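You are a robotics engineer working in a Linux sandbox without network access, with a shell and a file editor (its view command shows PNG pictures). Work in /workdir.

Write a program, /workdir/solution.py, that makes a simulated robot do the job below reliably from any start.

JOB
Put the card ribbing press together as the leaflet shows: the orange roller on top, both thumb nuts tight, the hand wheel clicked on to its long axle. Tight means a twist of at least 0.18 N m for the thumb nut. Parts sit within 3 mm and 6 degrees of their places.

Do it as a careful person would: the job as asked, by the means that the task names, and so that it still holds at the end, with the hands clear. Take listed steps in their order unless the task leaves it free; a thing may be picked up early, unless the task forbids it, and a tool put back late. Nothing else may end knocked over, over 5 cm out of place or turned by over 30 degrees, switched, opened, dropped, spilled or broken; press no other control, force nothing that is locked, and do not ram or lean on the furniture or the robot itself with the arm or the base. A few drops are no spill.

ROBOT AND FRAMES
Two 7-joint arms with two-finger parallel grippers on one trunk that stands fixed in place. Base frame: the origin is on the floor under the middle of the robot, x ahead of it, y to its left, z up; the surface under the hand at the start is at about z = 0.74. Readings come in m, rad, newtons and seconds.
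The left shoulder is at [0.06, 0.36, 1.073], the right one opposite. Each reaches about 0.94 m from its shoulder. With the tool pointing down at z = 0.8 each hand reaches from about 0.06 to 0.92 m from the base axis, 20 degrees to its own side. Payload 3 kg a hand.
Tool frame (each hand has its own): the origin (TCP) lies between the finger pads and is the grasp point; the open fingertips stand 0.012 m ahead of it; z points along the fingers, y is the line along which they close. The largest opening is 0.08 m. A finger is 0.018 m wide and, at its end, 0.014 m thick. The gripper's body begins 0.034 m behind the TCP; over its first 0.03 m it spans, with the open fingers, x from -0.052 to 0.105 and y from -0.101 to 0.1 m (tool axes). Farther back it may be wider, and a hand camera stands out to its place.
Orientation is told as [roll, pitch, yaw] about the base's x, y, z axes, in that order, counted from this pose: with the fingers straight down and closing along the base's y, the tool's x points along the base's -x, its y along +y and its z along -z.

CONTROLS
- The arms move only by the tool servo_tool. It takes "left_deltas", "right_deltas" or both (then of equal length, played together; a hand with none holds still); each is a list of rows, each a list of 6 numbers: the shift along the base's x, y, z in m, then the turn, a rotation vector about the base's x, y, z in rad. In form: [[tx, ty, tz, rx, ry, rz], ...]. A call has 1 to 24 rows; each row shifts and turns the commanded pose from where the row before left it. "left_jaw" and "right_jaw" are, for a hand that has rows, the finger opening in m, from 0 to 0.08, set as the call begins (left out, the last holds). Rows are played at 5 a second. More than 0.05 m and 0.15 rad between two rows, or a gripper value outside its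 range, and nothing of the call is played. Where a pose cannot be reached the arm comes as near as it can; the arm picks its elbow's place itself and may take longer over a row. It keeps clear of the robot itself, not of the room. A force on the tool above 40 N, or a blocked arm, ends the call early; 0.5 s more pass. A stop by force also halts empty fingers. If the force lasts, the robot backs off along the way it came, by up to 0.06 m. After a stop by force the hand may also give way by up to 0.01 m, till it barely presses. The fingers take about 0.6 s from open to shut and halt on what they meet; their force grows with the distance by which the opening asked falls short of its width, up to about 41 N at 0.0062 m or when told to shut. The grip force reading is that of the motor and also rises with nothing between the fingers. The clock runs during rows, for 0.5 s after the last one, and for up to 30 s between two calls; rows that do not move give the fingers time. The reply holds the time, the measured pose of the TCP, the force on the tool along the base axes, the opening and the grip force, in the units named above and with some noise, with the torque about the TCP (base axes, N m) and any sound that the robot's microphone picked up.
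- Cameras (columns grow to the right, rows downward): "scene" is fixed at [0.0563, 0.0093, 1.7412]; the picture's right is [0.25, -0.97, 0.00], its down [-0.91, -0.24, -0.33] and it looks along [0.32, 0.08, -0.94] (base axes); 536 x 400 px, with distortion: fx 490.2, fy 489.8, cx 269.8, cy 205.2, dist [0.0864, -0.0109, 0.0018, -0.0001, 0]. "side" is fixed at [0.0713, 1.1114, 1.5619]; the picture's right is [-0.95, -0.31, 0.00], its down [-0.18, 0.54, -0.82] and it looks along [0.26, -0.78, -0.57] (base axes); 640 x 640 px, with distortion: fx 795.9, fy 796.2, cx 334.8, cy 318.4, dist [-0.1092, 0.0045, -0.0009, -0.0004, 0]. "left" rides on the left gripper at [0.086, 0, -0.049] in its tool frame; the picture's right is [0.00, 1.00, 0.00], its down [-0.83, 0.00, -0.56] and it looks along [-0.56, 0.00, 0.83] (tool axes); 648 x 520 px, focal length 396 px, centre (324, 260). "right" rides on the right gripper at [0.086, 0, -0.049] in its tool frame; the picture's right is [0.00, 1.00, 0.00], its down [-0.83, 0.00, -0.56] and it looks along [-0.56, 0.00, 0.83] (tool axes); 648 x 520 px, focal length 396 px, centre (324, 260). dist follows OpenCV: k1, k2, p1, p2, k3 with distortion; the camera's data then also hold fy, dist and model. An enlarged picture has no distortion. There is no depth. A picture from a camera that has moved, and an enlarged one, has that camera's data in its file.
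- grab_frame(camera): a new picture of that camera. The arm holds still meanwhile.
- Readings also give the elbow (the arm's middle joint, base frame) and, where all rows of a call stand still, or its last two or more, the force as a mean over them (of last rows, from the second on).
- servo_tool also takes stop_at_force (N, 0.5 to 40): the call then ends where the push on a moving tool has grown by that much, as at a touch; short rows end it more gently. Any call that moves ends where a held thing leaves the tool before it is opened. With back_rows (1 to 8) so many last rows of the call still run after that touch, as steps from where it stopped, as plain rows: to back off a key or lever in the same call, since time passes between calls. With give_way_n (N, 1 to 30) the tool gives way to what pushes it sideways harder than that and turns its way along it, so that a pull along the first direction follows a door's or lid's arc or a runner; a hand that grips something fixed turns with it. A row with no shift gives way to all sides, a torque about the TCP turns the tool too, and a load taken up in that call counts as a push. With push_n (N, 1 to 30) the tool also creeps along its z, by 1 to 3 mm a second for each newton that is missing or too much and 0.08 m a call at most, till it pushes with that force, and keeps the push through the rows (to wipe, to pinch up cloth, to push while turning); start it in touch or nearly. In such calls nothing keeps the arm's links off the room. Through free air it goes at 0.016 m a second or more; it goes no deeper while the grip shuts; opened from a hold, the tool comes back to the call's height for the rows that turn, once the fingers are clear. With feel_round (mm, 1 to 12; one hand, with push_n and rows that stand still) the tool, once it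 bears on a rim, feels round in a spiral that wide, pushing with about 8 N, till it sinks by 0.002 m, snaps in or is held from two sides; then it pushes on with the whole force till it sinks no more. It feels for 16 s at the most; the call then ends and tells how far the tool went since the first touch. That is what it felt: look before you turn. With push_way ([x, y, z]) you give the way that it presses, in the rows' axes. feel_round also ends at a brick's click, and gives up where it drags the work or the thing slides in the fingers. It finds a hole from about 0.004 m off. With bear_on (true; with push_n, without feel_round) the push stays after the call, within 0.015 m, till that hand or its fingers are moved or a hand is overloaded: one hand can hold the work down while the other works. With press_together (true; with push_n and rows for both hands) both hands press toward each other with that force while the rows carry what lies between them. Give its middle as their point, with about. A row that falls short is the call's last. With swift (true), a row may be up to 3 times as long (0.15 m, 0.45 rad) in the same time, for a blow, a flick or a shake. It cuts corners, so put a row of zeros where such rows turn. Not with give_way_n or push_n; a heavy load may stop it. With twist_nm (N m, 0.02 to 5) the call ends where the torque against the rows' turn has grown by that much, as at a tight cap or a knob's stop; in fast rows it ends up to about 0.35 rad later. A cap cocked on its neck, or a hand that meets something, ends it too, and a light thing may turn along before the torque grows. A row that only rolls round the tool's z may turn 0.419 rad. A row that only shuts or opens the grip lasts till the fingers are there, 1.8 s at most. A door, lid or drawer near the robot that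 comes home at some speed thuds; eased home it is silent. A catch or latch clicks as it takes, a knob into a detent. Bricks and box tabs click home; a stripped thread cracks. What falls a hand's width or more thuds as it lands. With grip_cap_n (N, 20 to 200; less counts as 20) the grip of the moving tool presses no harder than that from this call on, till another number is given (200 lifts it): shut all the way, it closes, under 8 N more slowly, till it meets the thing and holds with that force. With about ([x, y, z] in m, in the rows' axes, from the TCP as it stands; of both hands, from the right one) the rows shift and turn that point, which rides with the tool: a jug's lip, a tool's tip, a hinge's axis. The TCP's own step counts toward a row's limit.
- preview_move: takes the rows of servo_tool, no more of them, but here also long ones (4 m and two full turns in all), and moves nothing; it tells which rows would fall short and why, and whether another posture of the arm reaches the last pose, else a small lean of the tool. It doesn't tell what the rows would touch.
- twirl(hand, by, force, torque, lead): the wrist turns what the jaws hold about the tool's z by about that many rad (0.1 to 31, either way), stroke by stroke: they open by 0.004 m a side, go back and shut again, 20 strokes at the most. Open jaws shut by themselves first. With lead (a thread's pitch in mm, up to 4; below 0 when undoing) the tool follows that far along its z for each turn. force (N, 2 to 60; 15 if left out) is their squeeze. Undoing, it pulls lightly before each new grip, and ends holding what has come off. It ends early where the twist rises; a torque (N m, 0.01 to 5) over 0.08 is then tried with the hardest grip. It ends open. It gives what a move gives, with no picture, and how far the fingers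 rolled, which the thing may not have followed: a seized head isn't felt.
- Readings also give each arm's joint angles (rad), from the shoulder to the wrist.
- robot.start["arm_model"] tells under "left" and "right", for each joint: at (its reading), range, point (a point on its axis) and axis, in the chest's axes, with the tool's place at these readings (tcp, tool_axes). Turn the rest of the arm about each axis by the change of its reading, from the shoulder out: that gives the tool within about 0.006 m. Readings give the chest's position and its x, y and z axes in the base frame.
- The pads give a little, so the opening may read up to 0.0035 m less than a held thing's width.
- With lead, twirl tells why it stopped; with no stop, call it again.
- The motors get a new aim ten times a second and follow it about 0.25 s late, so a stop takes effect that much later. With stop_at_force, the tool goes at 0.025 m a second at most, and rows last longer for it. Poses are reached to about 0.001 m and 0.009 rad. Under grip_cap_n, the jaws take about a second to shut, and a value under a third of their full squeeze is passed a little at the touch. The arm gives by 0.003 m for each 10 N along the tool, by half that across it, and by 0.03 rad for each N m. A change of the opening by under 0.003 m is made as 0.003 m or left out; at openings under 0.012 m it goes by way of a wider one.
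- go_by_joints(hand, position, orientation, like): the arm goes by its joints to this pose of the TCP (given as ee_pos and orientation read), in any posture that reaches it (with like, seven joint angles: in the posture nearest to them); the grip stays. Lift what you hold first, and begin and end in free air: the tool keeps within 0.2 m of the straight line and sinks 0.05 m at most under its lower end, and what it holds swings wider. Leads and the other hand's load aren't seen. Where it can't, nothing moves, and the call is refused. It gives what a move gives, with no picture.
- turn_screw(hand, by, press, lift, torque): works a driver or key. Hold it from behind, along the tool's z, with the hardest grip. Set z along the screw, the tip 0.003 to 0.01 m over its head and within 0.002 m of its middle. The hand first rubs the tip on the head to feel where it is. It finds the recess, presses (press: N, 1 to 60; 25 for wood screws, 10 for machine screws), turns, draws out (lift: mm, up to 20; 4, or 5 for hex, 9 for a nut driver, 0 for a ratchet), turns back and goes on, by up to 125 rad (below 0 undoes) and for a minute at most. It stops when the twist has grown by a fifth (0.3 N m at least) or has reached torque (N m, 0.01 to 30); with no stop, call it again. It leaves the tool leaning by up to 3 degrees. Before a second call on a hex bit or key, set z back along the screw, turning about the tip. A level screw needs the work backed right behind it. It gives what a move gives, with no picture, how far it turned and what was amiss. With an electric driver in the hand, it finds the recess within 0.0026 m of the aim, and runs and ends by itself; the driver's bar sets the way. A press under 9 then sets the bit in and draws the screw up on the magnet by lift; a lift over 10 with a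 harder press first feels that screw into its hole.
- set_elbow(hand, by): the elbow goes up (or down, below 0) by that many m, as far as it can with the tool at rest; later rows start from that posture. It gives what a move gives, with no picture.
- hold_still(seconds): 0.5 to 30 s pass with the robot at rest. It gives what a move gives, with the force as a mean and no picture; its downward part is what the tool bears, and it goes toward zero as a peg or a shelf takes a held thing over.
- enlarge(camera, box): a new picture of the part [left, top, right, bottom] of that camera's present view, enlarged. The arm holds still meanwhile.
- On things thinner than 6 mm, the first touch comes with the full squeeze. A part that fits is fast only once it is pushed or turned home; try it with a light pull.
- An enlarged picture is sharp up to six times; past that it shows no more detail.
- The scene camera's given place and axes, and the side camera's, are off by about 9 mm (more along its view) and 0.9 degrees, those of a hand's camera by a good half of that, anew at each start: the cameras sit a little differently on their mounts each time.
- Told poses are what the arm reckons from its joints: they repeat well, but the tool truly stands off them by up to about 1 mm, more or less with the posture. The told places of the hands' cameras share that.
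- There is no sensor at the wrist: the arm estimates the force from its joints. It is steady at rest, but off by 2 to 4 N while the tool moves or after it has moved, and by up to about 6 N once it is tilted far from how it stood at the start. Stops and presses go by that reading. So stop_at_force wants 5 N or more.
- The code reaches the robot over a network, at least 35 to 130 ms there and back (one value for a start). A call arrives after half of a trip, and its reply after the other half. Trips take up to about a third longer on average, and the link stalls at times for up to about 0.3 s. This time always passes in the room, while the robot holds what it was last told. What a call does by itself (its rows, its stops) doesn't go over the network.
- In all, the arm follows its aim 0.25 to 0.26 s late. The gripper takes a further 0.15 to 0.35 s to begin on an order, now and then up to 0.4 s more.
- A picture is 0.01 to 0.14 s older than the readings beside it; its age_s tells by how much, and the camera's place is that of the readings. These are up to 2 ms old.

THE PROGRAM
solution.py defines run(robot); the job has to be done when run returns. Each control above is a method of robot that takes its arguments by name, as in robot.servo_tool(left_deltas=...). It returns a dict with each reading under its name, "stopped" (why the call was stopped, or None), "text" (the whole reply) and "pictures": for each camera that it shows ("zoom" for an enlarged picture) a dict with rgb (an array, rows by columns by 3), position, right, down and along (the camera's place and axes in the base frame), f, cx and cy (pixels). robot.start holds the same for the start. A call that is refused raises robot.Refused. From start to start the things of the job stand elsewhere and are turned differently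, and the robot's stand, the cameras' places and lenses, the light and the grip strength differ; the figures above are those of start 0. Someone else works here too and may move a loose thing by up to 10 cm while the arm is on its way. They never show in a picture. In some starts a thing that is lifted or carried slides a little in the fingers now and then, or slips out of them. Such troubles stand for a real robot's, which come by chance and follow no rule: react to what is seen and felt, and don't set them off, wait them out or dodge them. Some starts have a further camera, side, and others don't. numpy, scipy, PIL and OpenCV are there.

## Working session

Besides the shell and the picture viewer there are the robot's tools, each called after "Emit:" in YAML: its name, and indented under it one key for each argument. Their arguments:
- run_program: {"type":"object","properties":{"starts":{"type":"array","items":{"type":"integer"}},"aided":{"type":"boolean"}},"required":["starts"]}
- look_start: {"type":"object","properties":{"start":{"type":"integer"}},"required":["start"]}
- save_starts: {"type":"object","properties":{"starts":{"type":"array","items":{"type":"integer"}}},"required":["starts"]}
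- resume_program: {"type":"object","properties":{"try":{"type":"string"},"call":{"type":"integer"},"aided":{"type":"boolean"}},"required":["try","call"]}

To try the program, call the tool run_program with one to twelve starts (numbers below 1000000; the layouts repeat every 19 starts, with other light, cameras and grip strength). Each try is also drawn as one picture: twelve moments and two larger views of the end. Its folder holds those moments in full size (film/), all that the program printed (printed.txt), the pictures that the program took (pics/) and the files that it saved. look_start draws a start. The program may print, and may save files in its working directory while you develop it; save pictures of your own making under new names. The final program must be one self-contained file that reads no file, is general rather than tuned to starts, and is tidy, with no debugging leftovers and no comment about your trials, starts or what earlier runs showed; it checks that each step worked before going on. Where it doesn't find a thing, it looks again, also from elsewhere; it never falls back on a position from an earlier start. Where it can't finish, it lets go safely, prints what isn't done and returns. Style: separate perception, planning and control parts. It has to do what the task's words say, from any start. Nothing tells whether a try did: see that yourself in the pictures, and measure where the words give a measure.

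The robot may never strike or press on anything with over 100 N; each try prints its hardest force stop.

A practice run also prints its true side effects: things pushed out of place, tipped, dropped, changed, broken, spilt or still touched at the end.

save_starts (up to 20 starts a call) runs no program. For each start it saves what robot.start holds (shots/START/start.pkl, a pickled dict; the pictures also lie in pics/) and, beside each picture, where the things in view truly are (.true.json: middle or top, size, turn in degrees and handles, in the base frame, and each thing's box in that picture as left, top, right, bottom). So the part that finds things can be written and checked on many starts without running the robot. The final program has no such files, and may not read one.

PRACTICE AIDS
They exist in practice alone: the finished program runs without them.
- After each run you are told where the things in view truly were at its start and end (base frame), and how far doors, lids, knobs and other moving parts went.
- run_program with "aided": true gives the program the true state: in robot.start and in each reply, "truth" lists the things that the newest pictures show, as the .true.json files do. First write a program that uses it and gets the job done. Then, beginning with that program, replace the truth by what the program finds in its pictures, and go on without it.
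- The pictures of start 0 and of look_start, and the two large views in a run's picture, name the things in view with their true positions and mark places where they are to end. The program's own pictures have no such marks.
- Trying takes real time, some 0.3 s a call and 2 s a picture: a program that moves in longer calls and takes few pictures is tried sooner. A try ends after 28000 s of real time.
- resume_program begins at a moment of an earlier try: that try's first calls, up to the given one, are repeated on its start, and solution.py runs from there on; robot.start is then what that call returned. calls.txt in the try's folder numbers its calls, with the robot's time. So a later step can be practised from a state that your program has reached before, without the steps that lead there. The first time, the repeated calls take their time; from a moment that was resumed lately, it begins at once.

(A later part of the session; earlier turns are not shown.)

```bash
cd /workdir && cat src/c_perception.py
```

```text
# ======================================================================================
# Perception
# ======================================================================================

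NOMINAL_MOUNT = pose_of((0.086, 0, -0.0485)) @ turn(y=-0.5972) @ turn(z=np.pi / 2)
PICTURE_SIZE = np.array([648, 520])
FOCAL_LENGTH = 396
FINGER_BOXES = ((0, 335, 230, 520), (418, 335, 648, 520))
FAIR_MATCH = 0.42


class View:
    """A picture with the pose of its camera, and the shapes known to stand in front of it."""

    def __init__(self, picture, pose, blockers=()):
        self.rgb = picture["rgb"]
        self.image = cv2.GaussianBlur(self.rgb.astype(np.float32), (0, 0), 0.8)
        self.focal = float(picture["f"])
        self.centre = np.array([picture["cx"], picture["cy"]]) - 0.5
        self.size = np.array(self.rgb.shape[1::-1])
        self.pose = pose
        self.blockers = list(blockers)

    @property
    def eye(self):
        return self.pose[:3, 3]

    def project(self, points):
        local = apply(inverse(self.pose), points)
        return self.focal * local[..., :2] / np.maximum(local[..., 2:], 5 * MM) + self.centre

    def shows(self, pixels, border=4):
        return np.all((pixels >= border) & (pixels <= self.size - 1 - border), axis=-1)

    def on_level(self, pixels, height):
        """The points at this height that the pixels show."""
        flat = (np.asarray(pixels) - self.centre) / self.focal
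        rays = flat @ self.pose[:3, :2].T + self.pose[:3, 2]
        return self.eye + rays * (height - self.eye[2]) / np.minimum(rays[..., 2:], -0.01)

    def scale_at(self, point):
        """Pixels to the metre."""
        return self.focal / max(apply(inverse(self.pose), point)[2], 0.02)

    def silhouette(self, bodies, grow=0):
        mask = np.zeros(self.size[::-1], np.uint8)
        for shape, pose in bodies:
            for solid in shape.solids:
                pixels = np.clip(self.project(apply(pose, solid.corners)), -20000, 20000)
                cv2.fillConvexPoly(mask, cv2.convexHull(np.round(pixels).astype(np.int32)), 1)
        return cv2.dilate(mask, np.ones((2 * grow + 1,) * 2, np.uint8)) > 0

    def unblocked(self, points, bodies):
        free = np.ones(len(points), bool)
        for shape, pose in bodies:
            back = inverse(pose)
            free[free] = ~shape.hides(apply(back, points[free]), apply(back, self.eye), 0.3 * MM)
        return free


def sample(image, pixels):
    """The image's values at the nearest pixels."""
    limit = np.array(image.shape[1::-1]) - 1
    at = np.clip(np.round(pixels).astype(int), 0, limit)
    return image[at[..., 1], at[..., 0]]


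# ---------- Fitting a model's edges to the edges in pictures

def visible_edges(shape, pose, view, others):
    """The indices of the shape's edge points that the view should show."""
    index, _ = shape.seen_from(apply(inverse(pose), view.eye))
    index = index[view.shows(view.project(apply(pose, shape.points[index])))]
    points = apply(pose, shape.points[index])
    end_on = np.abs(np.sum(unit(points - view.eye) * (shape.tangents[index] @ pose[:3, :3].T), axis=1)) > 0.95
    return index[~end_on & view.unblocked(points, view.blockers + list(others))]


def match_edges(view, points, tangents, reach):
    """Looks for an edge across each model edge, reach pixels far. Points are in the camera's axes.

    Gives the edges' normals in the picture, the offsets along them and the strengths.
    """
    flat = points[:, :2] / points[:, 2:]
    along = unit(tangents[:, :2] - flat * tangents[:, 2:])
    normals = along[:, ::-1] * (1, -1)
    step = max(0.5, reach / 14)
    steps = np.arange(-int(reach / step) - 2, int(reach / step) + 3) * step
    grid = ((view.focal * flat + view.centre)[:, None, None] + normals[:, None, None] * steps[:, None, None]
            + along[:, None, None] * np.array([[-1.5], [1.5]])).astype(np.float32).reshape(len(points), -1, 2)
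    values = cv2.remap(view.image, grid[..., 0], grid[..., 1], cv2.INTER_LINEAR, borderMode=cv2.BORDER_REPLICATE)
    one, two = values[:, 0::2], values[:, 1::2]
    profile = (one + two) / 2
    across = np.linalg.norm(profile[:, 2:] - profile[:, :-2], axis=2)
    askew = np.linalg.norm(one - two, axis=2)[:, 2:-2] / 3
    middle = across[:, 1:-1]
    peaks = np.where((middle >= across[:, :-2]) & (middle > across[:, 2:]), np.maximum(middle - 2 * askew, 0), 0)
    best = (np.sqrt(peaks) * np.exp(-0.5 * (steps[2:-2] / (0.6 * reach)) ** 2)).argmax(axis=1)
    rows = np.arange(len(best))
    a, b, c = (across[rows, best + k] for k in range(3))
    offsets = steps[best + 2] + 0.5 * step * np.clip((a - c) / np.minimum(a - 2 * b + c, -1e-6), -1, 1)
    return normals, offsets, peaks[rows, best]


@dataclass
class Fit:
    pose: np.ndarray
    match: float  # the share of the expected edges that the pictures bear out
    edges: int


def best_fit(fits):
    return max(fits, key=lambda found: found.match, default=Fit(np.eye(4), 0.0, 0))


def fit(shape, pose, views, reach, others=(), slack=(0.02, 0.02, 0.02, 0.5, 0.5, 0.5), slack_axes=None, swell=0.2 * MM):
    """Moves the shape, by about reach at most, till its edges lie on those in the views.

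    slack tells how far each shift and turn may be expected to go, along slack_axes or its own axes.
    swell tells by how much blur and glare may make the shape look thicker or thinner than it is.
    """
    first, swollen = pose, 0.0
    axes = np.eye(3) if slack_axes is None else pose[:3, :3].T @ slack_axes[:3, :3]
    axes = block_diag(axes, axes, 1)
    stiffness = axes @ np.diag(1 / np.square([*slack, swell])) @ axes.T
    scales = [view.scale_at(pose[:3, 3]) for view in views]
    stages = int(np.ceil(np.log2(max(reach * max(scales) / 2.5, 1)))) + 1
    outward = unit(shape.normal_a + shape.normal_b)
    hits = []
    for stage in range(stages):
        seen = [visible_edges(shape, pose, view, others) for view in views]
        for _ in range(3):
            hessian, gradient, hits = stiffness.copy(), -stiffness @ np.r_[as_six(inverse(first) @ pose), swollen], []
            for view, index, scale in zip(views, seen, scales):
                if len(index) == 0:
                    continue
                pixels = max(reach * scale / 2 ** stage, 2.5)
                local = inverse(view.pose) @ pose
                points = apply(local, shape.points[index] + swollen * outward[index])
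                normals, offsets, strength = match_edges(view, points, shape.tangents[index] @ local[:3, :3].T, pixels)
                slope = np.c_[normals, -np.sum(normals * points[:, :2], axis=1) / points[:, 2]]
                slope = view.focal / points[:, 2:] * slope @ local[:3, :3]
                slope = np.c_[slope, np.cross(shape.points[index], slope), np.sum(slope * outward[index], axis=1)]
                weights = np.clip((strength - 1) / 15, 0, 1) / (pixels * (1 + (offsets / (0.35 * pixels)) ** 2)) ** 2
                hessian += slope.T @ (slope * weights[:, None])
                gradient += slope.T @ (weights * offsets)
                hits.append(np.clip((strength - 1) / 4, 0, 1) * (np.abs(offsets) < np.clip(0.4 * MM * scale, 1, 2)))
            step = np.linalg.solve(hessian, gradient)
            pose, swollen = pose @ nudge(step[:6]), swollen + step[6]
    hits = np.concatenate(hits + [np.zeros(1)])
    return Fit(pose, float(hits.mean()), len(hits) - 1)


# ---------- Searching for a shape whose pose is unknown

DIRECTIONS = 16


def edge_maps(image, mask=None):
    """For each direction, how much of an edge facing that way lies near each pixel.

    A second set of maps follows the first; it also rewards a border of the mask that faces that way.
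    """
    dx, dy = cv2.Sobel(image, -1, 1, 0) / 8, cv2.Sobel(image, -1, 0, 1) / 8
    near = np.ones((3, 3), np.uint8)
    plain, borders = [], []
    for a in np.arange(DIRECTIONS) * 2 * np.pi / DIRECTIONS:
        c, s = np.float32(np.cos(a)), np.float32(np.sin(a))
        edge = np.linalg.norm(c * dx + s * dy, axis=2) - 1.5 * np.linalg.norm(c * dy - s * dx, axis=2)
        plain.append(cv2.blur(cv2.dilate(np.clip(edge / 10, 0, 1), near), (3, 3)))
        if mask is None:
            borders.append(plain[-1])
        else:
            inside, outside = (cv2.warpAffine(mask, np.float32([[1, 0, k * c], [0, 1, k * s]]), mask.shape[::-1],
                                              borderMode=cv2.BORDER_REPLICATE) for k in (3, -3))
            borders.append(plain[-1] + inside - outside)
    return np.array(plain + borders)


def template(kind, pose, view):
    """The edges that the part would show: their pixels, and which edge map each belongs to."""
    shape = kind.shape
    key = tuple(np.round(5 * unit(apply(inverse(pose), view.eye))))
    if key not in kind.aspects:
        eye = 0.5 * unit(key)
        index, outline = shape.seen_from(eye)
        length = np.linalg.norm(np.cross(shape.tangents[index], unit(eye)), axis=1) * shape.lengths[index]
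        picks = np.searchsorted(np.cumsum(length), (np.arange(90) + 0.5) / 90 * length.sum())
        kind.aspects[key] = index[picks], outline[picks]
    index, outline = kind.aspects[key]
    points = apply(pose, shape.points[index])
    pixels = view.project(points)
    along = view.project(points + MM * shape.tangents[index] @ pose[:3, :3].T) - pixels
    outward = view.project(points + MM * (shape.normal_a + shape.normal_b)[index] @ pose[:3, :3].T) - pixels
    normals = along[:, ::-1] * (1, -1)
    normals *= np.where(np.sum(normals * outward, axis=1) < 0, -1, 1)[:, None]
    bins = np.round(np.arctan2(normals[:, 1], normals[:, 0]) * DIRECTIONS / (2 * np.pi)).astype(int) % DIRECTIONS
    return pixels, bins + DIRECTIONS * outline


def lying_orientations(kind, leaning):
    """The ways in which a part can lie: flat, or leaning on something."""
    leans = [turn(*(22 * DEG * np.array([np.cos(a), np.sin(a), 0]))) for a in np.arange(6) * np.pi / 3]
    found = {}
    for rest, lean, yaw in itertools.product(kind.rests, leans if leaning else [np.eye(4)], np.arange(0, 360, 9)):
        pose = turn(z=yaw * DEG) @ lean @ swing(unit(rest), UP)
        sideways = () if kind.round else np.outer(pose[:3, 0], pose[:3, 0]).ravel()
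        found.setdefault(tuple(np.round(np.r_[pose[:3, 2], sideways] * 12)), pose)
    return list(found.values())


def sweep(maps, pixels, bins, places):
    """The best score of a template over the places, and which place has it."""
    _, height, width = maps.shape
    offsets = np.round(pixels).astype(int)
    flat = (bins * height + offsets[:, 1]) * width + offsets[:, 0]
    scores = maps.take(flat + (places[:, 1] * width + places[:, 0])[:, None], mode="clip").sum(axis=1)
    return scores.max() / (len(bins) + np.sum(bins >= DIRECTIONS)), places[scores.argmax()]


def explained(kind, pose, view, inside):
    """The share of the edges in the picture, inside the part's outline, that its model accounts for."""
    scale = view.scale_at(pose[:3, 3])
    dx, dy = (np.linalg.norm(cv2.Sobel(view.image, -1, *order), axis=2) / 8 for order in ((1, 0), (0, 1)))
    edges = np.clip(np.hypot(dx, dy) / 5 - 1, 0, 1) * inside
    index = visible_edges(kind.shape, pose, view, ())
    columns, rows = np.round(view.project(apply(pose, kind.shape.points[index]))).astype(int).T
    elsewhere = np.ones(inside.shape, np.uint8)
    elsewhere[rows, columns] = 0
    near = cv2.distanceTransform(elsewhere, cv2.DIST_L2, 3) < 2 + 0.5 * MM * scale
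    return (edges * near).sum() / (edges.sum() + 1)


def fit_lying(kind, pose, view, others):
    return fit(kind.shape, pose, [view], 1.5 * MM + 0.07 * kind.shape.radius, others,
               (0.02, 0.02, 0.003, 0.3, 0.3, 0.5), np.eye(4), 0.1 * MM)


def try_guess(kind, pose, view, mask, others):
    """Fits a lying part from a guess, and marks the fit down for colours and edges that speak against it."""
    found = fit_lying(kind, pose, view, others)
    body, scale = [(kind.shape, found.pose)], view.scale_at(found.pose[:3, 3])
    shown = ~view.silhouette(view.blockers + list(others))
    inside = view.silhouette(body)
    rim = view.silhouette(body, round(4 * MM * scale)) & ~inside & shown
    coloured = (mask & inside).sum() / max((inside & shown).sum(), 0.5 * inside.sum(), 1)
    in_view = view.shows(view.project(apply(found.pose, kind.cloud))).mean()
    found.match *= min(1.0, coloured / (0.6 if kind is ORANGE_ROLLER else 0.8)) * min(1.0, in_view / 0.7)
    found.match *= 1 - 0.5 * (mask & rim).sum() / (rim.sum() + 1)
    if kind.colour == "brass":
        found.match *= min(1.0, 0.1 + explained(kind, found.pose, view, inside & shown))
    return found


def search(kind, view, mask, region, floor, leaning, others):
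    """The best fit of a part that lies on this floor with its middle in the region; mask marks its colour."""
    middle = view.on_level(np.argwhere(region).mean(axis=0)[::-1], floor)
    zoom = min(1.0, (28 + 180 * kind.shape.radius) / (kind.shape.radius * view.scale_at(middle)))
    image, small_mask, small_region = (
        cv2.copyMakeBorder(cv2.resize(np.float32(a), None, fx=zoom, fy=zoom, interpolation=cv2.INTER_AREA),
                           *[60] * 4, border)
        for a, border in ((view.rgb, cv2.BORDER_REPLICATE), (mask, cv2.BORDER_REPLICATE), (region, cv2.BORDER_CONSTANT)))
    maps = edge_maps(image, small_mask)
    places = 2 * np.argwhere(small_region[::2, ::2] > 0)[:, ::-1]
    places = places[::len(places) // 900 + 1]
    guesses = []
    for orientation in lying_orientations(kind, leaning) if len(places) else ():
        height = floor - (kind.shape.corners @ orientation[2, :3]).min()
        pose = pose_of(view.on_level(view.project(middle), height), orientation[:3, :3])
        pixels, bins = template(kind, pose, view)
        score, place = sweep(maps, (pixels - view.project(middle)) * zoom, bins, places)
        guesses.append((score, pose_of(view.on_level((place - 59.5) / zoom - 0.5, height), orientation[:3, :3])))
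    guesses.sort(key=lambda guess: -guess[0])
    distinct = []
    for _, pose in guesses:
        if len(distinct) < 6 and not any(distance(pose, other) < 0.3 * kind.shape.radius
                                         and kind.turned(pose, other) < 14 * DEG for other in distinct):
            distinct.append(pose)
    return best_fit(try_guess(kind, pose, view, mask, others) for pose in distinct)


# ---------- The hand camera's place, from the fingers that it shows

def fit_mount(wide, close_ups, opening):
    """The camera's pose in the tool's axes, from pictures of the empty fingers."""
    fingers = Kind("fingers", Shape([apply(pose, solid.corners) for pose in finger_poses(opening)
                                     for solid in FINGER.solids], spacing=0.8 * MM), spacing=0.02)
    fingers.shape.keep_edges(fingers.shape.points[:, 2] > -6 * MM)
    view = View(wide, NOMINAL_MOUNT)
    maps = np.pad(edge_maps(cv2.resize(view.image, None, fx=0.5, fy=0.5, interpolation=cv2.INTER_AREA)),
                  ((0, 0), (80, 80), (80, 80)), constant_values=0.3)
< truncated lines 294-365 >
...) * DEG)


# ---------- Telling the parts apart

def blobs(view, mask, scene):
    """The patches of the mask that lie on the table and could be a part, nearest the board first."""
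    grid = view.on_level(np.stack(np.meshgrid(*map(np.arange, view.size)), axis=-1), scene.floor + 0.01)
    mask = cv2.morphologyEx(np.uint8(mask & scene.on_table(grid)), cv2.MORPH_CLOSE, np.ones((3, 3), np.uint8))
    mask = cv2.morphologyEx(mask, cv2.MORPH_OPEN, np.ones((3, 3), np.uint8))
    count, labels, stats, centres = cv2.connectedComponentsWithStats(mask)
    found = []
    for k in range(1, count):
        middle = view.on_level(centres[k], scene.floor)
        area = stats[k, cv2.CC_STAT_AREA] / view.scale_at(middle) ** 2
        if area > 1.5e-4:
            found.append((max(scene.beyond_board(middle), 0) - area, area, labels == k))
    return [blob[1:] for blob in sorted(found, key=lambda blob: blob[0])]


def carry_over(mask, wide, close):
    """A mask of the wide view as it lies in an enlarged part of that view."""
    zoom = close.focal / wide.focal
    warp = np.c_[np.eye(2) * zoom, close.centre - zoom * wide.centre]
    return cv2.warpAffine(np.float32(mask), warp, tuple(map(int, close.size))) > 0.5


def long_axle_evidence(pose, view):
    """Above zero if the stretch that only the long axle has looks more like the axle than like what lies beyond."""
    across = np.cross(UP, unit(apply(inverse(pose), view.eye) - 0.1 * UP))
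    strips = []
    for start in (76, 98, 118):
        points = apply(pose, (start + np.arange(8))[:, None, None] * MM * UP + either_way(7, 0.5)[:, None] * MM * unit(across))
        if not (view.shows(view.project(points)).all() and view.unblocked(points.reshape(-1, 3), view.blockers).all()):
            return 0.0
        strips.append(sample(view.image, view.project(points)).mean(axis=0))
    axle, stretch, beyond = strips
    return (np.abs(stretch - beyond).mean() - np.abs(stretch - axle).mean()) * (across @ across) / 255


def bore_evidence(pose, view):
    """Above zero if the wheel's face has a dark middle, below if it is plain, zero if it does not show."""
    bore, face = (apply(pose, lathe([(radius, -11) for radius in radii], sides=16)) for radii in ((1, 2.5, 4), (7.5, 9)))
    facing = unit(view.eye - bore[0]) @ pose[:3, 2] < -0.12
    if not (facing and view.shows(view.project(face)).all() and view.unblocked(face, view.blockers).all()):
        return 0.0
    bore, face = (sample(view.image, view.project(points)).sum(axis=1) for points in (bore, face))
    return 0.89 - np.percentile(bore, 15) / np.median(face)


def right_way_round(kind, pose, view, known_axis=(0, 0, 0)):
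    """The pose of a part that looks much the same from both ends, turned end for end if the view says so."""
    if kind is ORANGE_ROLLER:
        evidence, flipped = long_axle_evidence, pose @ turn(x=np.pi)
    elif kind is WHEEL:
        evidence, flipped = bore_evidence, pose @ shift(z=-2.7 * MM) @ turn(x=np.pi)
    else:
        return pose
    return max((pose, flipped), key=lambda way: evidence(way, view) + 0.02 * (way[:3, 2] @ known_axis))


def identify(kinds, view, mask, region, scene, others):
    """Which of the kinds the region shows, and its fit."""
    spot = view.on_level(np.argwhere(region).mean(axis=0)[::-1], scene.floor + 0.015)
    results = []
    for leaning in (False, True):
        for kind in kinds:
            on_table = scene.beyond_board(spot) > (-0.7 * kind.shape.radius if leaning else 0)
            floors = [scene.floor - BOARD_THICKNESS * on_table] + scene.ledges(view.eye, spot)
            results += [(kind, search(kind, view, mask, region, floor, leaning, others)) for floor in floors]
        kind, found = max(results, key=lambda result: result[1].match)
        if found.match > 0.75:
            break
    found.pose = right_way_round(kind, found.pose, view)
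    return kind, found


def find_parts(wide, enlarge, scene):
    """Adds to the scene those of its missing parts that a wide view shows, and gives the doubtful finds.

    enlarge(pixels) gives a close view of a piece of the wide one.
    """
    masks, doubtful = colour_masks(wide), []
    for colour in ("teal", "orange", "white", "brass"):
        dismissed = np.zeros_like(masks[colour])
        while any(kind.colour == colour for kind in scene.missing()):
            bodies = [part.body for part in scene.parts]
            mask = masks[colour] & ~wide.silhouette([part.body for part in scene.parts if part.kind.colour == colour], 2)
            patches = blobs(wide, mask & ~dismissed, scene)
            if not patches:
                break
            area, patch = patches[0]
            kinds = [kind for kind in KIT if kind in scene.missing() and kind.colour == colour
                     and 0.25 * kind.least_area < area < 4 * kind.most_area]
            if kinds:
                pixels = np.argwhere(patch)[:, ::-1]
                middle = pixels.mean(axis=0)
                has_axles = GREY_ROLLER in kinds or ORANGE_ROLLER in kinds
                close = enlarge(middle + (pixels - middle) * (1.7 if has_axles else 1))
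                region = cv2.morphologyEx(np.uint8(patch), cv2.MORPH_CLOSE, np.ones((15, 15), np.uint8))
                kind, found = identify(kinds, close, carry_over(mask, wide, close), carry_over(region, wide, close),
                                       scene, [body for body in bodies if close.silhouette([body]).any()])
                match = found.match * scene.on_table(found.pose[:3, 3])
                if match > kind.good_match:
                    scene.parts.append(Thing(kind, found.pose))
                    continue
                if match > 0.72 * kind.good_match:
                    doubtful.append((match, Thing(kind, found.pose)))
            dismissed |= patch
    return doubtful


# ---------- Keeping track of known things

def shortlist(shape, pose, guesses, step, view, others=()):
    """The few of many guesses, step apart round the pose, that suit the picture's edges best."""
    index = visible_edges(shape, pose, view, others)
    if len(index) == 0:
        return []
    index = index[::len(index) // 80 + 1]
    zoom = min(1.0, 2 / (step * view.scale_at(apply(pose, shape.points[index].mean(axis=0)))))
    maps = edge_maps(cv2.resize(view.image, None, fx=zoom, fy=zoom, interpolation=cv2.INTER_AREA))
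    scores = []
    for some in np.array_split(guesses, len(guesses) // 2000 + 1):
        a, b = (view.project(points @ some[:, :3, :3].transpose(0, 2, 1) + some[:, None, :3, 3])
                for points in (shape.points[index], shape.points[index] + MM * shape.tangents[index]))
        bins = np.round(np.arctan2((a - b)[..., 0], (b - a)[..., 1]) * DIRECTIONS / (2 * np.pi)).astype(int) % DIRECTIONS
        at = np.clip((a + 0.5) * zoom, 0, np.array(maps.shape[:0:-1]) - 1).astype(int)
        scores.append(np.where(view.shows(a), maps[bins, at[..., 1], at[..., 0]], 0.25).mean(axis=1))
    best = []
    for guess in guesses[np.argsort(-np.concatenate(scores))[:300]]:
        if len(best) < 6 and all(distance(guess, other) + shape.radius * angle(guess, other) > 2.5 * step for other in best):
            best.append(guess)
    return best


def find_again(part, view, scene):
    """Finds a loose part near where it was last seen."""
    kind, others = part.kind, scene.around(part)
    mask = colour_masks(view)[kind.colour]
    found = try_guess(kind, part.pose, view, mask, others) if kind.colour == "brass" else fit_lying(kind, part.pose, view, others)
    near = np.zeros(mask.shape, np.uint8)
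    cv2.circle(near, tuple(map(int, view.project(part.position))), int(0.012 * view.scale_at(part.position)), 1, -1)
    if near.any() and (found.match < 0.7 or kind.colour == "brass"):
        found = best_fit([found, identify([kind], view, mask, near > 0, scene, others)[1]])
    found.pose = right_way_round(kind, found.pose, view, part.pose[:3, 2])
    return found


def find_in_hand(load, view, tool):
    """Finds a held part, which may have slid or swung between the pads."""
    def fit_from(pose):
        return fit(load.kind.shape, pose, [view], 2.5 * MM, (), (0.002, 0.0005, 0.002, 0.01, 0.05, 0.01), tool)

    found = fit_from(tool @ load.pose)
    for reach, step in ((12 * MM, 2 * MM), (7 * MM, MM)):
        if found.match < 0.85:
            slides = nudges(either_way(reach, step), 0, either_way(reach, step), 0, either_way(44 * reach, 22 * step), 0)
            guesses = shortlist(load.kind.shape, found.pose, tool @ slides @ inverse(tool) @ found.pose, step, view)
            slid = best_fit(fit_from(fit_from(guess).pose) for guess in guesses)
            if slid.match > found.match + 0.05 and slid.edges > 0.6 * found.edges:
                found = slid
    return found


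def find_frame(scene, views, reach):
    """Finds the frame, with all that is built in, within reach of where it was last seen."""
    def fit_from(pose):
        others = [(part.kind.shape, pose @ part.seat.pose) for part in scene.built_in] + [part.body for part in scene.loose()]
        return fit(FRAME.shape, pose, views, 4 * MM, others, (0.005, 0.005, 0.001, 0.003, 0.003, 0.05))

    frame = scene.frame
    found = fit_from(frame.pose)
    if found.match < 0.5:
        step = max(reach / 22, 2.5 * MM)
        guesses = frame.pose @ nudges(*[either_way(reach, step)] * 2, 0, 0, 0, either_way(6 * reach, 12 * step))
        moved = best_fit(fit_from(guess) for view in views
                         for guess in shortlist(FRAME.shape, frame.pose, guesses, step, view, scene.around(frame)))
        if moved.match > found.match + 0.08 and moved.edges > 50:
            return moved
    return found


def find_in_seat(part, seat, view, scene):
    """Finds a part in its seat, or on the way into it."""
    shape, frame, others = part.kind.shape, scene.frame.pose, scene.around(part)
    place = frame @ seat.pose

    def fit_from(pose):
        return fit(shape, pose, [view], 3 * MM, others, (0.003, 0.003, 0.0003, 0.02, 0.02, 0.03),
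                   swing(UP, unit(view.eye - place[:3, 3])))

    found = fit_from(place)
    stuck = best_fit(fit_from(frame @ shift(*gap * seat.way_out) @ seat.pose)
                     for gap in np.arange(4 * MM, seat.depth + 4 * MM, 4 * MM) if found.match < 0.8)
    return stuck if stuck.match > found.match + 0.1 else found


def find_on_stud(place, view):
    """Finds a nut anywhere on the stud over its place."""
    return best_fit(fit(NUT.shape, raised(place, gap * MM), [view], 2 * MM, (), (0.7 * MM, 0.7 * MM, 3 * MM, 0.02, 0.02, 0.02))
                    for gap in range(0, 8, 2))


# ---------- What is known of the table

class Scene:
    """The things on the table, as last seen. A part that is being carried is not among them."""

    def __init__(self, board, leaflet):
        self.board, self.leaflet = board, leaflet
        self.floor = board[2, 3]
        self.fixtures = [Thing(BOARD, board), Thing(LEAFLET_SPACE, leaflet)]
        self.parts = []

    @property
    def frame(self):
        return next((part for part in self.parts if part.kind is FRAME), None)

    @property
    def built_in(self):
        return [part for part in self.parts if part.seat]

    def beyond_board(self, point):
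        return (np.abs(apply(inverse(self.board), point)[:2]) - BOARD_HALF).max()

    def on_table(self, points):
        """Which points lie over the open table, where a part could be."""
        local, by_leaflet = apply(inverse(self.board), points), apply(inverse(self.leaflet), points)
        return ((local[..., 0] > -0.207) & (local[..., 0] < 0.42) & (np.abs(local[..., 1]) < 0.62)
                & ((by_leaflet[..., 0] < -0.005) | (np.abs(by_leaflet[..., 1]) > 0.22)))

    def ledges(self, eye, spot):
        """The height, if any, at which a part that shows from the eye toward this spot would lie on the press."""
        points = spot + np.outer(np.arange(0.11, 0.005, -0.002), (eye - spot) / (eye[2] - spot[2])) - 0.015 * UP
        inside = np.zeros(len(points), bool)
        for part in self.parts:
            if part.seat or part.kind is FRAME:
                inside |= part.kind.shape.gap(apply(inverse(part.pose), points)) < 0
        return points[inside, 2][:1].tolist()

    def loose(self, kind=None):
        return [part for part in self.parts if kind in (None, part.kind) and part.kind is not FRAME and not part.seat]

    def with_filled(self, seats):
        """The scene as it will be with these seats filled too."""
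        later = copy.copy(self)
        later.parts = self.parts + [Thing(seat.kind, self.frame.pose @ seat.pose, seat) for seat in seats]
        return later

    def occupant(self, seat):
        return next((part for part in self.parts if part.seat is seat), None)

    def missing(self):
        return [kind for kind in KIT for _ in range(kind.count - sum(part.kind is kind for part in self.parts))]

    def fill_up(self, doubtful):
        """Takes the best of the doubtful finds for the parts that are still missing."""
        for _, thing in sorted(doubtful, key=lambda find: -find[0]):
            if thing.kind in self.missing() and all(distance(thing.pose, part.pose) > 0.02 for part in self.parts):
                self.parts.append(thing)

    def around(self, thing):
        """The bodies of the other parts that could hide some of this one."""
        return [part.body for part in self.parts if part is not thing
                and distance(part.pose, thing.pose) < part.kind.shape.radius + thing.kind.shape.radius + 0.05]

    def follow_frame(self, found):
        """Moves the frame to a fit if that is convincing, and tells whether it is. A long move needs more proof."""
        if found.edges < 40 or found.match < np.interp(distance(found.pose, self.frame.pose), (2 * MM, 0.01), (0.32, 0.5)):
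            return False
        self.frame.pose = found.pose
        for part in self.built_in:
            part.pose = found.pose @ part.seat.pose
        return True

    def arrivals(self, seats, share):
        """The loose parts that have no more than this share of their way into a free seat left, with the seats."""
        for seat in seats:
            for part in self.loose(seat.kind):
                at = inverse(self.frame.pose) @ part.pose
                gap = np.clip((at - seat.pose)[:3, 3] @ seat.way_out, 0, share * seat.depth)
                if (not self.occupant(seat) and distance(at, shift(*gap * seat.way_out) @ seat.pose) < 4 * MM
                        and part.kind.turned(at, seat.pose) < 8 * DEG):
                    yield part, seat

    def note_seated(self, part, seat):
        part.seat, part.pose = seat, self.frame.pose @ seat.pose

    def note_cradles(self):
        """The rollers and the wheel come in cradles, which stay where they are."""
        self.fixtures += [Thing(CRADLES[part.kind], part.kind.likes(part.pose)[0])
                          for part in self.parts if part.kind in CRADLES]
```

```bash
cd /workdir/dev && cat why.py R.py x_drop.py tail.py s.sh build.py
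```

```text
from R import *
r=Run(os.path.basename(glob.glob('/workdir/runs/'+sys.argv[1])[0])); sc=r.scene(len(r.L['calls'])-3 if len(sys.argv)<4 else int(sys.argv[3]))
for p in [p for p in sc.loose() if sys.argv[2] in p.kind.name]:
    T=Terrain(sc,[p]); G=grips_of(p.kind); src,c=pick_costs(r.arms,T,p); print('\n',p.position*1000,p.pose[:3,2],'pick',c.min())
    if np.isfinite(c.min()): continue
    ok=np.isfinite(grip_costs(r.arms,T,src,G,berths=())).any(0).ravel()
    tools=np.array([s@g.tool for s in src for g in G])[ok]; GG=np.array(G*len(src))[ok]
    h=np.array([T.headroom(hand_points(g.opening),[t])[0] for t,g in zip(tools,GG)])
    for i in np.argsort(-h)[:12:4]:
        t=tools[i]; P=hand_points(GG[i].opening); hh=T.headroom(np.zeros((1,3)),[shift(*x) for x in apply(t,P)])
        print(round(h[i]*1000,1),GG[i].hold.point,t[:3,2],P[hh.argmin()]*1000,apply(t,P[hh.argmin()])*1000)
from truth import *
SEATS=LOWER_BLOCK_SEATS+GREY_ROLLER_SEATS+PLATFORM_SEATS+UPPER_BLOCK_SEATS+ORANGE_ROLLER_SEATS+PLATE_SEATS+NUT_SEATS+WHEEL_SEATS
KINDS=list(KIT)+[BOARD,LEAFLET_SPACE,ROLLER_CRADLE,WHEEL_CRADLE]
def un(t): return Thing(KINDS[t[0]],np.array(t[1]),None if t[2] is None else SEATS[t[2]])
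class Run:
    def __init__(s,name):
        s.name=name; s.L=pickle.load(open(f'/workdir/runs/{name}/log.pkl','rb')); s.V={v['call']:v for v in s.L['views']}
        fs=[f for f in sorted(glob.glob(f'/workdir/runs/{name}/pics/*.png'),key=lambda f:int(os.path.basename(f).split('_')[0]))]
        cs=[i+1 for i,c in enumerate(s.L['calls']) if c[3]]; s.files=dict(zip(cs[::-1],fs[::-1]))
        s.arms=[Arm(h,s.L['model'][h],shift(z=1.073)) for h in HANDS]
    def pic(s,c): return dict(s.L['calls'][c-1][3][0],rgb=cv2.imread(s.files[c])[:,:,::-1].copy())
    def view(s,c):
        v=s.V[c]; return View(s.pic(c),v['pose'],[(FINGER,v['tool']@p) for p in finger_poses(v['opening'])])
    def state(s,c): return [x for x in s.L['states'] if x['call']==c][-1]
    def scene(s,c):
        b,fx,ps=s.state(c)['scene']; sc=Scene(np.array(b),np.array(fx[1][1])); sc.fixtures=[un(t) for t in fx]; sc.parts=[un(t) for t in ps]; return sc
    def load(s,c):
        l=s.state(c)['hands'][HANDS.index(s.V[c]['hand'])][1]; return l and un(l)
    def truth(s,c): return s.L['calls'][c-1][2].get('truth')
_mv=Hand.move; _rng=[None]; _nd=[0,None]
def _mv2(self,*path,pace=0.5,jaw=None):
    if _rng[0] is None: _rng[0]=np.random.default_rng(int(abs(self.pose[0,3])*1e4))
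    if self.load and _nd[1] is not self.load.kind: _nd[:]=0,self.load.kind
    if self.load and pace==0.4 and len(path)>6 and _nd[0]<2 and _rng[0].random()<0.55:
        _nd[0]+=1
        rows=rows_along([self.pose,*path],pace); k=int(_rng[0].integers(1,min(len(rows)-3,18))) if len(rows)>4 else 1
        self.play(rows[:k]); p=self.pose@self.load.pose
        _log('DROP',self.load.kind.name,k,len(rows),p[:3,3]*1000)
        self.play(rows[k:k+4],jaw=self.opening+0.012); raise Setback('dropped on purpose')
    return _mv(self,*path,pace=pace,jaw=jaw)
Hand.move=_mv2
_tt=Fitter.tighten


# ---- dev tail
import pickle as _pk, sys as _sys, time as _tm, traceback as _tb, base64 as _b64
np.set_printoptions(suppress=True,linewidth=200,precision=2)
_L=dict(calls=[],views=[],states=[]); _txt=open('dev.txt','w'); _F=[None]
_SEATS=LOWER_BLOCK_SEATS+GREY_ROLLER_SEATS+PLATFORM_SEATS+UPPER_BLOCK_SEATS+ORANGE_ROLLER_SEATS+PLATE_SEATS+NUT_SEATS+WHEEL_SEATS
_KINDS=list(KIT)+[BOARD,LEAFLET_SPACE,ROLLER_CRADLE,WHEEL_CRADLE]
def _log(*a):
    t=_F[0].link.reading.get('time',0) if _F[0] else 0
    _txt.write(f'[{len(_L["calls"])} {t:.0f}s] '+' '.join(str(x) for x in a)+'\n'); _txt.flush()
_print=print
def print(*a): _log('PRINT',*a); _print(*[str(x)[:160] for x in a])
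def _th(t): return (_KINDS.index(t.kind),t.pose.tolist(),_SEATS.index(t.seat) if t.seat else None)
def _un(t): return Thing(_KINDS[t[0]],np.array(t[1]),None if t[2] is None else _SEATS[t[2]])
def _state(f):
    s=f.scene
    return dict(call=len(_L['calls']),model=_L['model'],hands=[(h.mount.tolist(),h.load and _th(h.load),h.load and grips_of(h.load.kind).index(h.grip)) for h in f.hands.values()],
        scene=s and (s.board.tolist(),[_th(t) for t in s.fixtures],[_th(t) for t in s.parts]))
def _restore(f,st):
    for h,(m,l,g) in zip(f.hands.values(),st['hands']):
        h.mount=np.array(m); h.load=l and _un(l); h.grip=l and grips_of(h.load.kind)[g]
    b,fx,ps=st['scene']; f.scene=Scene(np.array(b),np.array(fx[1][1])); f.scene.fixtures=[_un(t) for t in fx]; f.scene.parts=[_un(t) for t in ps]
_call=Link.__call__
def _call2(self,control,**a):
    _L['states'].append(_state(_F[0]))
    r=_call(self,control,**a)
    _L['calls'].append((control,a,{k:v for k,v in r.items() if k!='pictures'},[{k:v for k,v in p.items() if k!='rgb'} for p in (r.get('pictures') or {}).values()]))
    _x={k:v for k,v in r.items() if v!='' and not k.startswith(('left','right','chest','text','truth','pictures','time','stopped'))}
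    if _x: _log('  extra',_x)
    if r.get('stopped'): _log('  stopped:',r['stopped'][:200])
    return r
Link.__call__=_call2
_view=Hand.view
def _view2(self,box=None):
    v=_view(self,box); v.call=len(_L['calls']); v.truth=_L['calls'][-1][2].get('truth')
    _L['views'].append(dict(call=v.call,hand=self.name,tool=self.pose,pose=v.pose,opening=self.opening)); return v
Hand.view=_view2
def _wrap(owner,name,show):
    f=getattr(owner,name) if not isinstance(owner,dict) else owner[name]
    def g(*a,**k):
        t=_tm.process_time(); r=f(*a,**k)
        try: m=show(r,_sys._getframe(1).f_code.co_name,*a,**k)
        except Exception as e: m='logging Error '+repr(e)
        if m: _log(name,m,f'({_tm.process_time()-t:.0f}s)' if _tm.process_time()-t>3 else '')
        return r
    owner.__setitem__(name,g) if isinstance(owner,dict) else setattr(owner,name,g)
def _err(kind,pose,view):
    T=[t for t in getattr(view,'truth',None) or [] if t['name'].split()[-1]==kind.name.split()[-1]]
    if not T: return ''
    mid=apply(pose,(kind.shape.low+kind.shape.high)/2); t=min(T,key=lambda t:np.linalg.norm(mid-t['centre']))
    return f"err {np.round((mid-t['centre'])*1000,1)} t{tilt(pose)/DEG:.0f}/{t['tilt']}"
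def _draw(view,shape,pose,others):
    if not hasattr(view,'call'): return
    if not hasattr(view,'drawn'): view.drawn=view.rgb[:,:,::-1].copy(); view.n=0
    col=[(0,0,255),(255,0,255),(0,255,0),(255,0,0)][view.n%4]; view.n+=1
    for p in view.project(apply(pose,shape.points[visible_edges(shape,pose,view,others)])): cv2.circle(view.drawn,(int(p[0]*16),int(p[1]*16)),14,col,-1,cv2.LINE_AA,4)
    cv2.imwrite(f'o{view.call:03d}.jpg',view.drawn[::-1,::-1])
def _fit_line(kind,r,pose,view,others=()):
    _draw(view,kind.shape,r.pose,others)
    return f"{kind.name.split()[-1]} m={r.match:.2f} n={r.edges} d={distance(pose,r.pose)*1000:.1f}/{kind.turned(r.pose,pose)/DEG:.1f} {_err(kind,r.pose,view)}"
_G=globals()
_wrap(_G,'fit',lambda r,w,shape,pose,views,*a,**k:w=='reach_for' and _fit_line([x for x in KIT if x.shape is shape][0],r,pose,views[-1]))
_wrap(_G,'fit_mount',lambda r,*a:f'{r.match:.2f}'); _wrap(_G,'find_board',lambda r,*a:f'{r.match:.2f} {r.pose[:3,3]}')
_wrap(_G,'identify',lambda r,w,kinds,close,*a,**k:w=='find_parts' and (_draw(close,r[0].shape,r[1].pose,()),f"{r[0].name} m={r[1].match:.2f} at {np.round(r[1].pose[:3,3]*1000)} tilt {tilt(r[1].pose)/DEG:.0f} {_err(r[0],r[1].pose,close)}")[1])
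_wrap(_G,'find_again',lambda r,w,p,v,s:_fit_line(p.kind,r,p.pose,v))
_wrap(_G,'find_in_hand',lambda r,w,p,v,t:_fit_line(p.kind,r,t@p.pose,v))
_wrap(_G,'find_frame',lambda r,w,s,v,reach:_fit_line(FRAME,r,s.frame.pose,v[-1],s.around(s.frame)))
_wrap(_G,'find_in_seat',lambda r,w,p,seat,v,s:_fit_line(p.kind,r,s.frame.pose@seat.pose,v,s.around(p)))
_wrap(_G,'find_on_stud',lambda r,w,p,v:_fit_line(NUT,r,p,v)+f' gap {(r.pose-p)[2,3]*1000:.1f}')
_showtr=lambda t,*a,**k:'NONE' if not np.isfinite(t.cost) else f"{t.part.kind.name} {t.cost:.1f} {t.arm.name} hold {t.grip.hold.point} gc {t.grip.cost:.1f} tilt {180-tilt(t.source@t.grip.tool)/DEG:.0f} "+('' if t.target is None else f"{180-tilt(t.target@t.grip.tool)/DEG:.0f} slide {t.slide*1000:.0f} {'' if t.seat else 'STOPOVER'}")
_wrap(_G,'plan_transfer',_showtr); _wrap(_G,'plan_brace',lambda t,w,*a,**k:w=='brace' and _showtr(t))
_wrap(Hand,'feel',lambda r,w,h,*p,**k:f"{w} short {r*1000:.1f} F {h.read('wrist_force')}")
_wrap(Hand,'set_jaw',lambda r,w,h,o:f"{h.name} {h.opening*1000:.1f} {h.read('grasp_force')}N" if o==0 else None)
_init=Fitter.__init__
def _init2(self,robot):
    if _RESUME: robot.start['arm_model']=_RESUME['model']
    _L['model']=robot.start['arm_model']; _init(self,robot); _F[0]=self
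    if _RESUME: _restore(self,_RESUME)
Fitter.__init__=_init2
_run=run
def run(robot):
    if _RESUME and 'left_ee_pos' not in robot.start: robot.start.update(robot.hold_still(seconds=0.5))
    try: (_EXPERIMENT or _run)(robot)
    except Exception: _log(_tb.format_exc()); _print(_tb.format_exc()[-600:])
    finally: _log('END'); _pk.dump(_L,open('log.pkl','wb'))
_EXPERIMENT=None
#!/bin/bash
# s.sh GLOB : short digest of runs
for d in /workdir/runs/$1; do echo "== $(basename $d)"; grep -E "PRINT|heard|Error|DROP|STOPOVER|NONE" $d/dev.txt | grep -v "assembled\|on purpose\|thud\|'snap'" | cut -c1-${2:-130} | head -${3:-14}; done
"""build.py [final] | [resume RUN CALL] [extra.py]"""
import glob,sys,pickle
a=sys.argv[1:]
s=''.join(open(f).read() for f in sorted(glob.glob('/workdir/src/[a-y]_*.py')))
if a[:1]!=['final']:
    s+=open('/workdir/dev/tail.py').read()
    st=None
    if a[:1]==['resume']:
        st=[x for x in pickle.load(open(f'/workdir/runs/{a[1]}/log.pkl','rb'))['states'] if x['call']==int(a[2])][-1]; a=a[3:]
    s+=f'_RESUME={st!r}\n'
    for f in a: s+=open(f).read() if f.endswith('.py') else f+'\n'
compile(s,'solution.py','exec'); open('/workdir/solution.py','w').write(s)
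```

```bash
cd /workdir/dev && ./s.sh '016*53' 130 30; ./s.sh '016*52' 130 40 | tail -22; ./s.sh '014*50' 130 10; cat o.py
```

```text
== 016_start53
[40 54s] DROP bearing block 3 28 [590.92 421.14 814.02]
[110 167s] DROP grey roller 15 23 [492.46  46.15 843.08]
[131 185s] plan_transfer NONE (5s)
[131 185s] PRINT Setback: there is no way to take the part
[149 213s] plan_transfer NONE (5s)
[149 213s] PRINT Setback: there is no way to take the part
[172 269s] plan_transfer NONE (4s)
[172 269s] PRINT Setback: there is no way to take the part
[190 281s] plan_transfer NONE (6s)
[190 281s] PRINT Setback: there is no way to take the part
[207 313s] plan_transfer NONE (6s)
[207 313s] PRINT Setback: there is no way to take the part
[230 372s] plan_transfer NONE (5s)
[230 372s] PRINT Setback: there is no way to take the part
[230 372s] PRINT Not finished. Still to be fitted: top plate, orange roller, feed platform, grey roller, hand wheel, bearing block
[182 288s] DROP grey roller 3 13 [513.75 136.2  817.7 ]
[231 370s] DROP feed platform 3 28 [ 627.97 -288.63  830.86]
[264 424s] DROP feed platform 11 24 [ 542.24 -146.8   824.92]
[363 574s] plan_transfer NONE (7s)
[372 612s] DROP orange roller 10 28 [ 472.31 -204.52  791.1 ]
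[390 633s] plan_transfer NONE (7s)
[400 681s] DROP orange roller 5 18 [ 502.33 -139.92  797.12]
[420 704s] plan_transfer NONE (7s)
[450 785s] DROP top plate 4 8 [526.64 -18.43 900.98]
[466 801s] plan_transfer NONE (3s)
[466 801s] PRINT Setback: there is no way to take the part
[483 827s] plan_transfer NONE (3s)
[483 827s] PRINT Setback: there is no way to take the part
[500 857s] plan_transfer NONE (3s)
[500 857s] PRINT Setback: there is no way to take the part
[516 885s] plan_transfer NONE 
[516 885s] PRINT Setback: there is no way to take the part
[533 911s] plan_transfer NONE (3s)
[533 911s] PRINT Setback: there is no way to take the part
[550 938s] plan_transfer NONE 
[550 938s] PRINT Setback: there is no way to take the part
[550 938s] PRINT Not finished. Still to be fitted: top plate, hand wheel, thumb nut
== 014_start50
[46 67s] PRINT Setback: stopped in row 12 (left hand): the held thing left the tool
[83 122s] PRINT Setback: stopped in row 10 (right hand): the held thing left the tool
[180 282s] plan_transfer feed platform 3.9 right hold (54.2, 8, 26.5) gc 0.3 tilt 3 3 slide 0 STOPOVER (13s)
[218 360s] PRINT Setback: stopped in row 5 (left hand): the held thing left the tool
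[249 400s] PRINT Setback: stopped in row 6 (left hand): the held thing left the tool
[286 450s] plan_transfer NONE (17s)
[286 450s] PRINT Setback: there is no way to take the part
[303 474s] plan_transfer NONE (18s)
[303 474s] PRINT Setback: there is no way to take the part
[318 507s] plan_transfer NONE (19s)
"""o.py RUN call... (pN raw picture, wN/bN/tN/rN colour mask)"""
import sys; sys.path.insert(0,'/workdir/dev')
import cv2,numpy as np,glob,pickle,os
def name(a): return os.path.basename(glob.glob(f'/workdir/runs/{a}')[0])
r=name(sys.argv[1]); ims=[]
def raw(r,c):
    L=pickle.load(open(f'/workdir/runs/{r}/log.pkl','rb'))
    fs=sorted(glob.glob(f'/workdir/runs/{r}/pics/*.png'),key=lambda f:int(os.path.basename(f).split('_')[0]))
    cs=[i+1 for i,k in enumerate(L['calls']) if k[3]]; return cv2.imread(dict(zip(cs[::-1],fs[::-1]))[c])
for a in sys.argv[2:]:
    if '_start' in a: r=name(a); continue
    if a[0]=='p': ims.append(raw(r,int(a[1:]))[::-1,::-1].copy())
    elif a[0] in 'wbtr':
        from R import *
        v=Run(r).view(int(a[1:])); m=colour_masks(v)[dict(w='white',b='brass',t='teal',r='orange')[a[0]]]
        im=v.rgb[:,:,::-1].copy(); im[m]=im[m]//2+np.uint8([127,0,127]); ims.append(im[::-1,::-1].copy())
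    else: ims.append(cv2.imread(f'/workdir/runs/{r}/o{int(a):03d}.jpg'))
    ims[-1]=cv2.resize(ims[-1],(648,520)); cv2.putText(ims[-1],a,(5,20),0,0.7,(0,255,255),2)
n=2 if len(ims) in(2,4) else min(3,len(ims))
while len(ims)%n: ims.append(ims[0]*0)
m=np.vstack([np.hstack(ims[i:i+n]) for i in range(0,len(ims),n)])
if n==3: m=cv2.resize(m,None,fx=0.8,fy=0.8,interpolation=cv2.INTER_AREA)
cv2.imwrite('/workdir/view/m.png',m)
```

```bash
cd /workdir && sed -n 294,366p src/c_perception.py; cat dev/t_drop.py
```

```text
    maps[DIRECTIONS:] *= 2
    origin = view.project(np.zeros(3))
    places = np.round(origin / 2).astype(int) + 80 + np.argwhere(np.ones((91, 91))) - 45
    guesses = []
    for depth, roll in itertools.product(np.arange(-24, 25, 1.5) * MM, (-0.02, 0, 0.02)):
        view.pose = shift(*(depth * unit(NOMINAL_MOUNT[:3, 3]))) @ NOMINAL_MOUNT @ turn(z=roll)
        pixels, bins = template(fingers, np.eye(4), view)
        here = view.project(np.zeros(3))
        score, place = sweep(maps, (pixels - here) / 2, bins, places)
        moved = ((place - 79.5) * 2 - 0.5 - here) / view.scale_at(np.zeros(3))
        guesses.append((score, view.pose @ shift(*-moved)))
    fits = []
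    for _, mount in sorted(guesses, key=lambda guess: -guess[0])[:4]:
        views = [View(picture, mount) for picture in [wide] + close_ups]
        found = fit(fingers.shape, np.eye(4), views, 2 * MM, slack=(0.01,) * 3 + (0.008,) * 3, swell=0.01 * MM)
        found = fit(fingers.shape, found.pose, views, 0.5 * MM, slack=(0.01,) * 3 + (0.008,) * 3, swell=0.01 * MM)
        fits.append(Fit(inverse(found.pose) @ mount, found.match, found.edges))
    return best_fit(fits)


# ---------- Colours, the board and the leaflet

def colour_masks(view):
    """Which pixels have each of the kit's colours, judged against the dark grey of the board."""
    logs = np.log(view.image + 5)
    red, yellow, light = logs[..., 0] - logs[..., 1], logs[..., 1] - logs[..., 2], logs.max(axis=2)
    free = ~view.silhouette(view.blockers, 4)
    greys = free & (np.abs(red) < 0.13) & (np.abs(yellow) < 0.15) & (light < np.log(135))
    red_0, yellow_0, light_0 = ([np.median(a[greys]) for a in (red, yellow, light)] if greys.mean() > 0.03
                                else (0.01, -0.03, np.log(90)))
    red, yellow, light = red - red_0, yellow - yellow_0, light - light_0
    deep_orange = np.float32((red > 0.33) & (yellow > 0.42) & (yellow < red + 0.42))
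    by_orange = cv2.blur(deep_orange, (int(view.focal / 16),) * 2) > 0.12  # glare may have bleached it
    masks = {"teal": red < -0.22,
             "orange": by_orange & (red + yellow > 0.5),
             "brass": (yellow > 0.46) & (yellow > red + 0.3) & (red > -0.1),
             "white": (red > -0.12) & (red + yellow < 0.27) & (light > 0.45),
             "dark": (np.abs(red) < 0.12) & (np.abs(yellow) < 0.14) & (light < 0.35)}
    return {name: mask & free for name, mask in masks.items()}


def find_panel(kind, colour, views, height, xs, ys, yaws):
    """Finds a large flat thing of one colour by trying its outline on a grid of places."""
    shape = kind.shape
    rim = shape.points[::max(1, len(shape.points) // 70)]
    along = shape.tangents[::max(1, len(shape.points) // 70)]
    inward = (shape.low + shape.high) / 2 - rim
    inward = 0.012 * unit(inward - along * np.sum(inward * along, axis=1, keepdims=True))
    places = np.array(list(itertools.product(xs, ys, [height])))
    layers = [(view, cv2.blur(np.float32(colour_masks(view)[colour]), (5, 5)), ~view.silhouette(view.blockers, 16))
              for view in views]
    guesses = []
    for yaw in yaws:
        scores = np.zeros(len(places))
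        for view, mask, free in layers:
            inner, outer = (view.project(places[:, None] + apply(turn(z=yaw), rim + s * inward)) for s in (1, -1))
            usable = view.shows(inner) & view.shows(outer) & sample(free, outer)
            scores += np.sum(usable * (sample(mask, inner) - sample(mask, outer) - 0.2), axis=1)
        guesses.append((scores.max(), shift(*places[scores.argmax()]) @ turn(z=yaw)))
    pose = max(guesses, key=lambda guess: guess[0])[1]
    return fit(shape, pose, views, 0.014, slack=(0.05, 0.05, 0.002, 1e-5, 1e-5, 0.1))


def find_board(views):
    return find_panel(BOARD, "dark", views, TABLE_HEIGHT + BOARD_THICKNESS + MAT_THICKNESS,
                      np.arange(0.3, 0.8, 0.012), np.arange(-0.3, 0.3, 0.012), np.arange(-20, 21, 2) * DEG)


def find_leaflet(views, board):
    x, y, z = board[:3, 3]
    return find_panel(LEAFLET, "white", views, z - BOARD_THICKNESS, x + np.arange(0.1, 0.4, 0.01),
                      y + np.arange(-0.35, 0.35, 0.012), np.arange(-30, 31, 3) * DEG)

from R import *
import re
for n in sorted(glob.glob('/workdir/runs/'+sys.argv[1])):
    r=Run(os.path.basename(n)); L=open(n+'/dev.txt').read().split('\n')
    for i,l in enumerate(L):
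        m=re.match(r'\[(\d+) \d+s\] (DROP|PRINT.*held thing)',l)
        if not m: continue
        c=int(m[1]); st=r.state(c-1); h=[k for k in (0,1) if st['hands'][k][1]][0]; ld=un(st['hands'][h][1]); P=tool_of(r.L['calls'][c-1][2],HANDS[h])@ld.pose
        nx=[int(x[1:].split()[0]) for x in L[i+1:] if 'plan_transfer' in x][:1]
        if not nx: continue
        old=r.scene(c-1).loose(ld.kind); new=[p for p in r.scene(nx[0]).loose(ld.kind) if all(distance(p.pose,o.pose)>0.01 for o in old)]
        print(n[-2:],c,m[2][:1],ld.kind.name.split()[-1],f'h{(P[2,3]-0.763)*1000:.0f}',[(int(np.linalg.norm((p.pose-P)[:2,3])*1000),int(tilt(p.pose)/DEG)) for p in new],end='; ')
```

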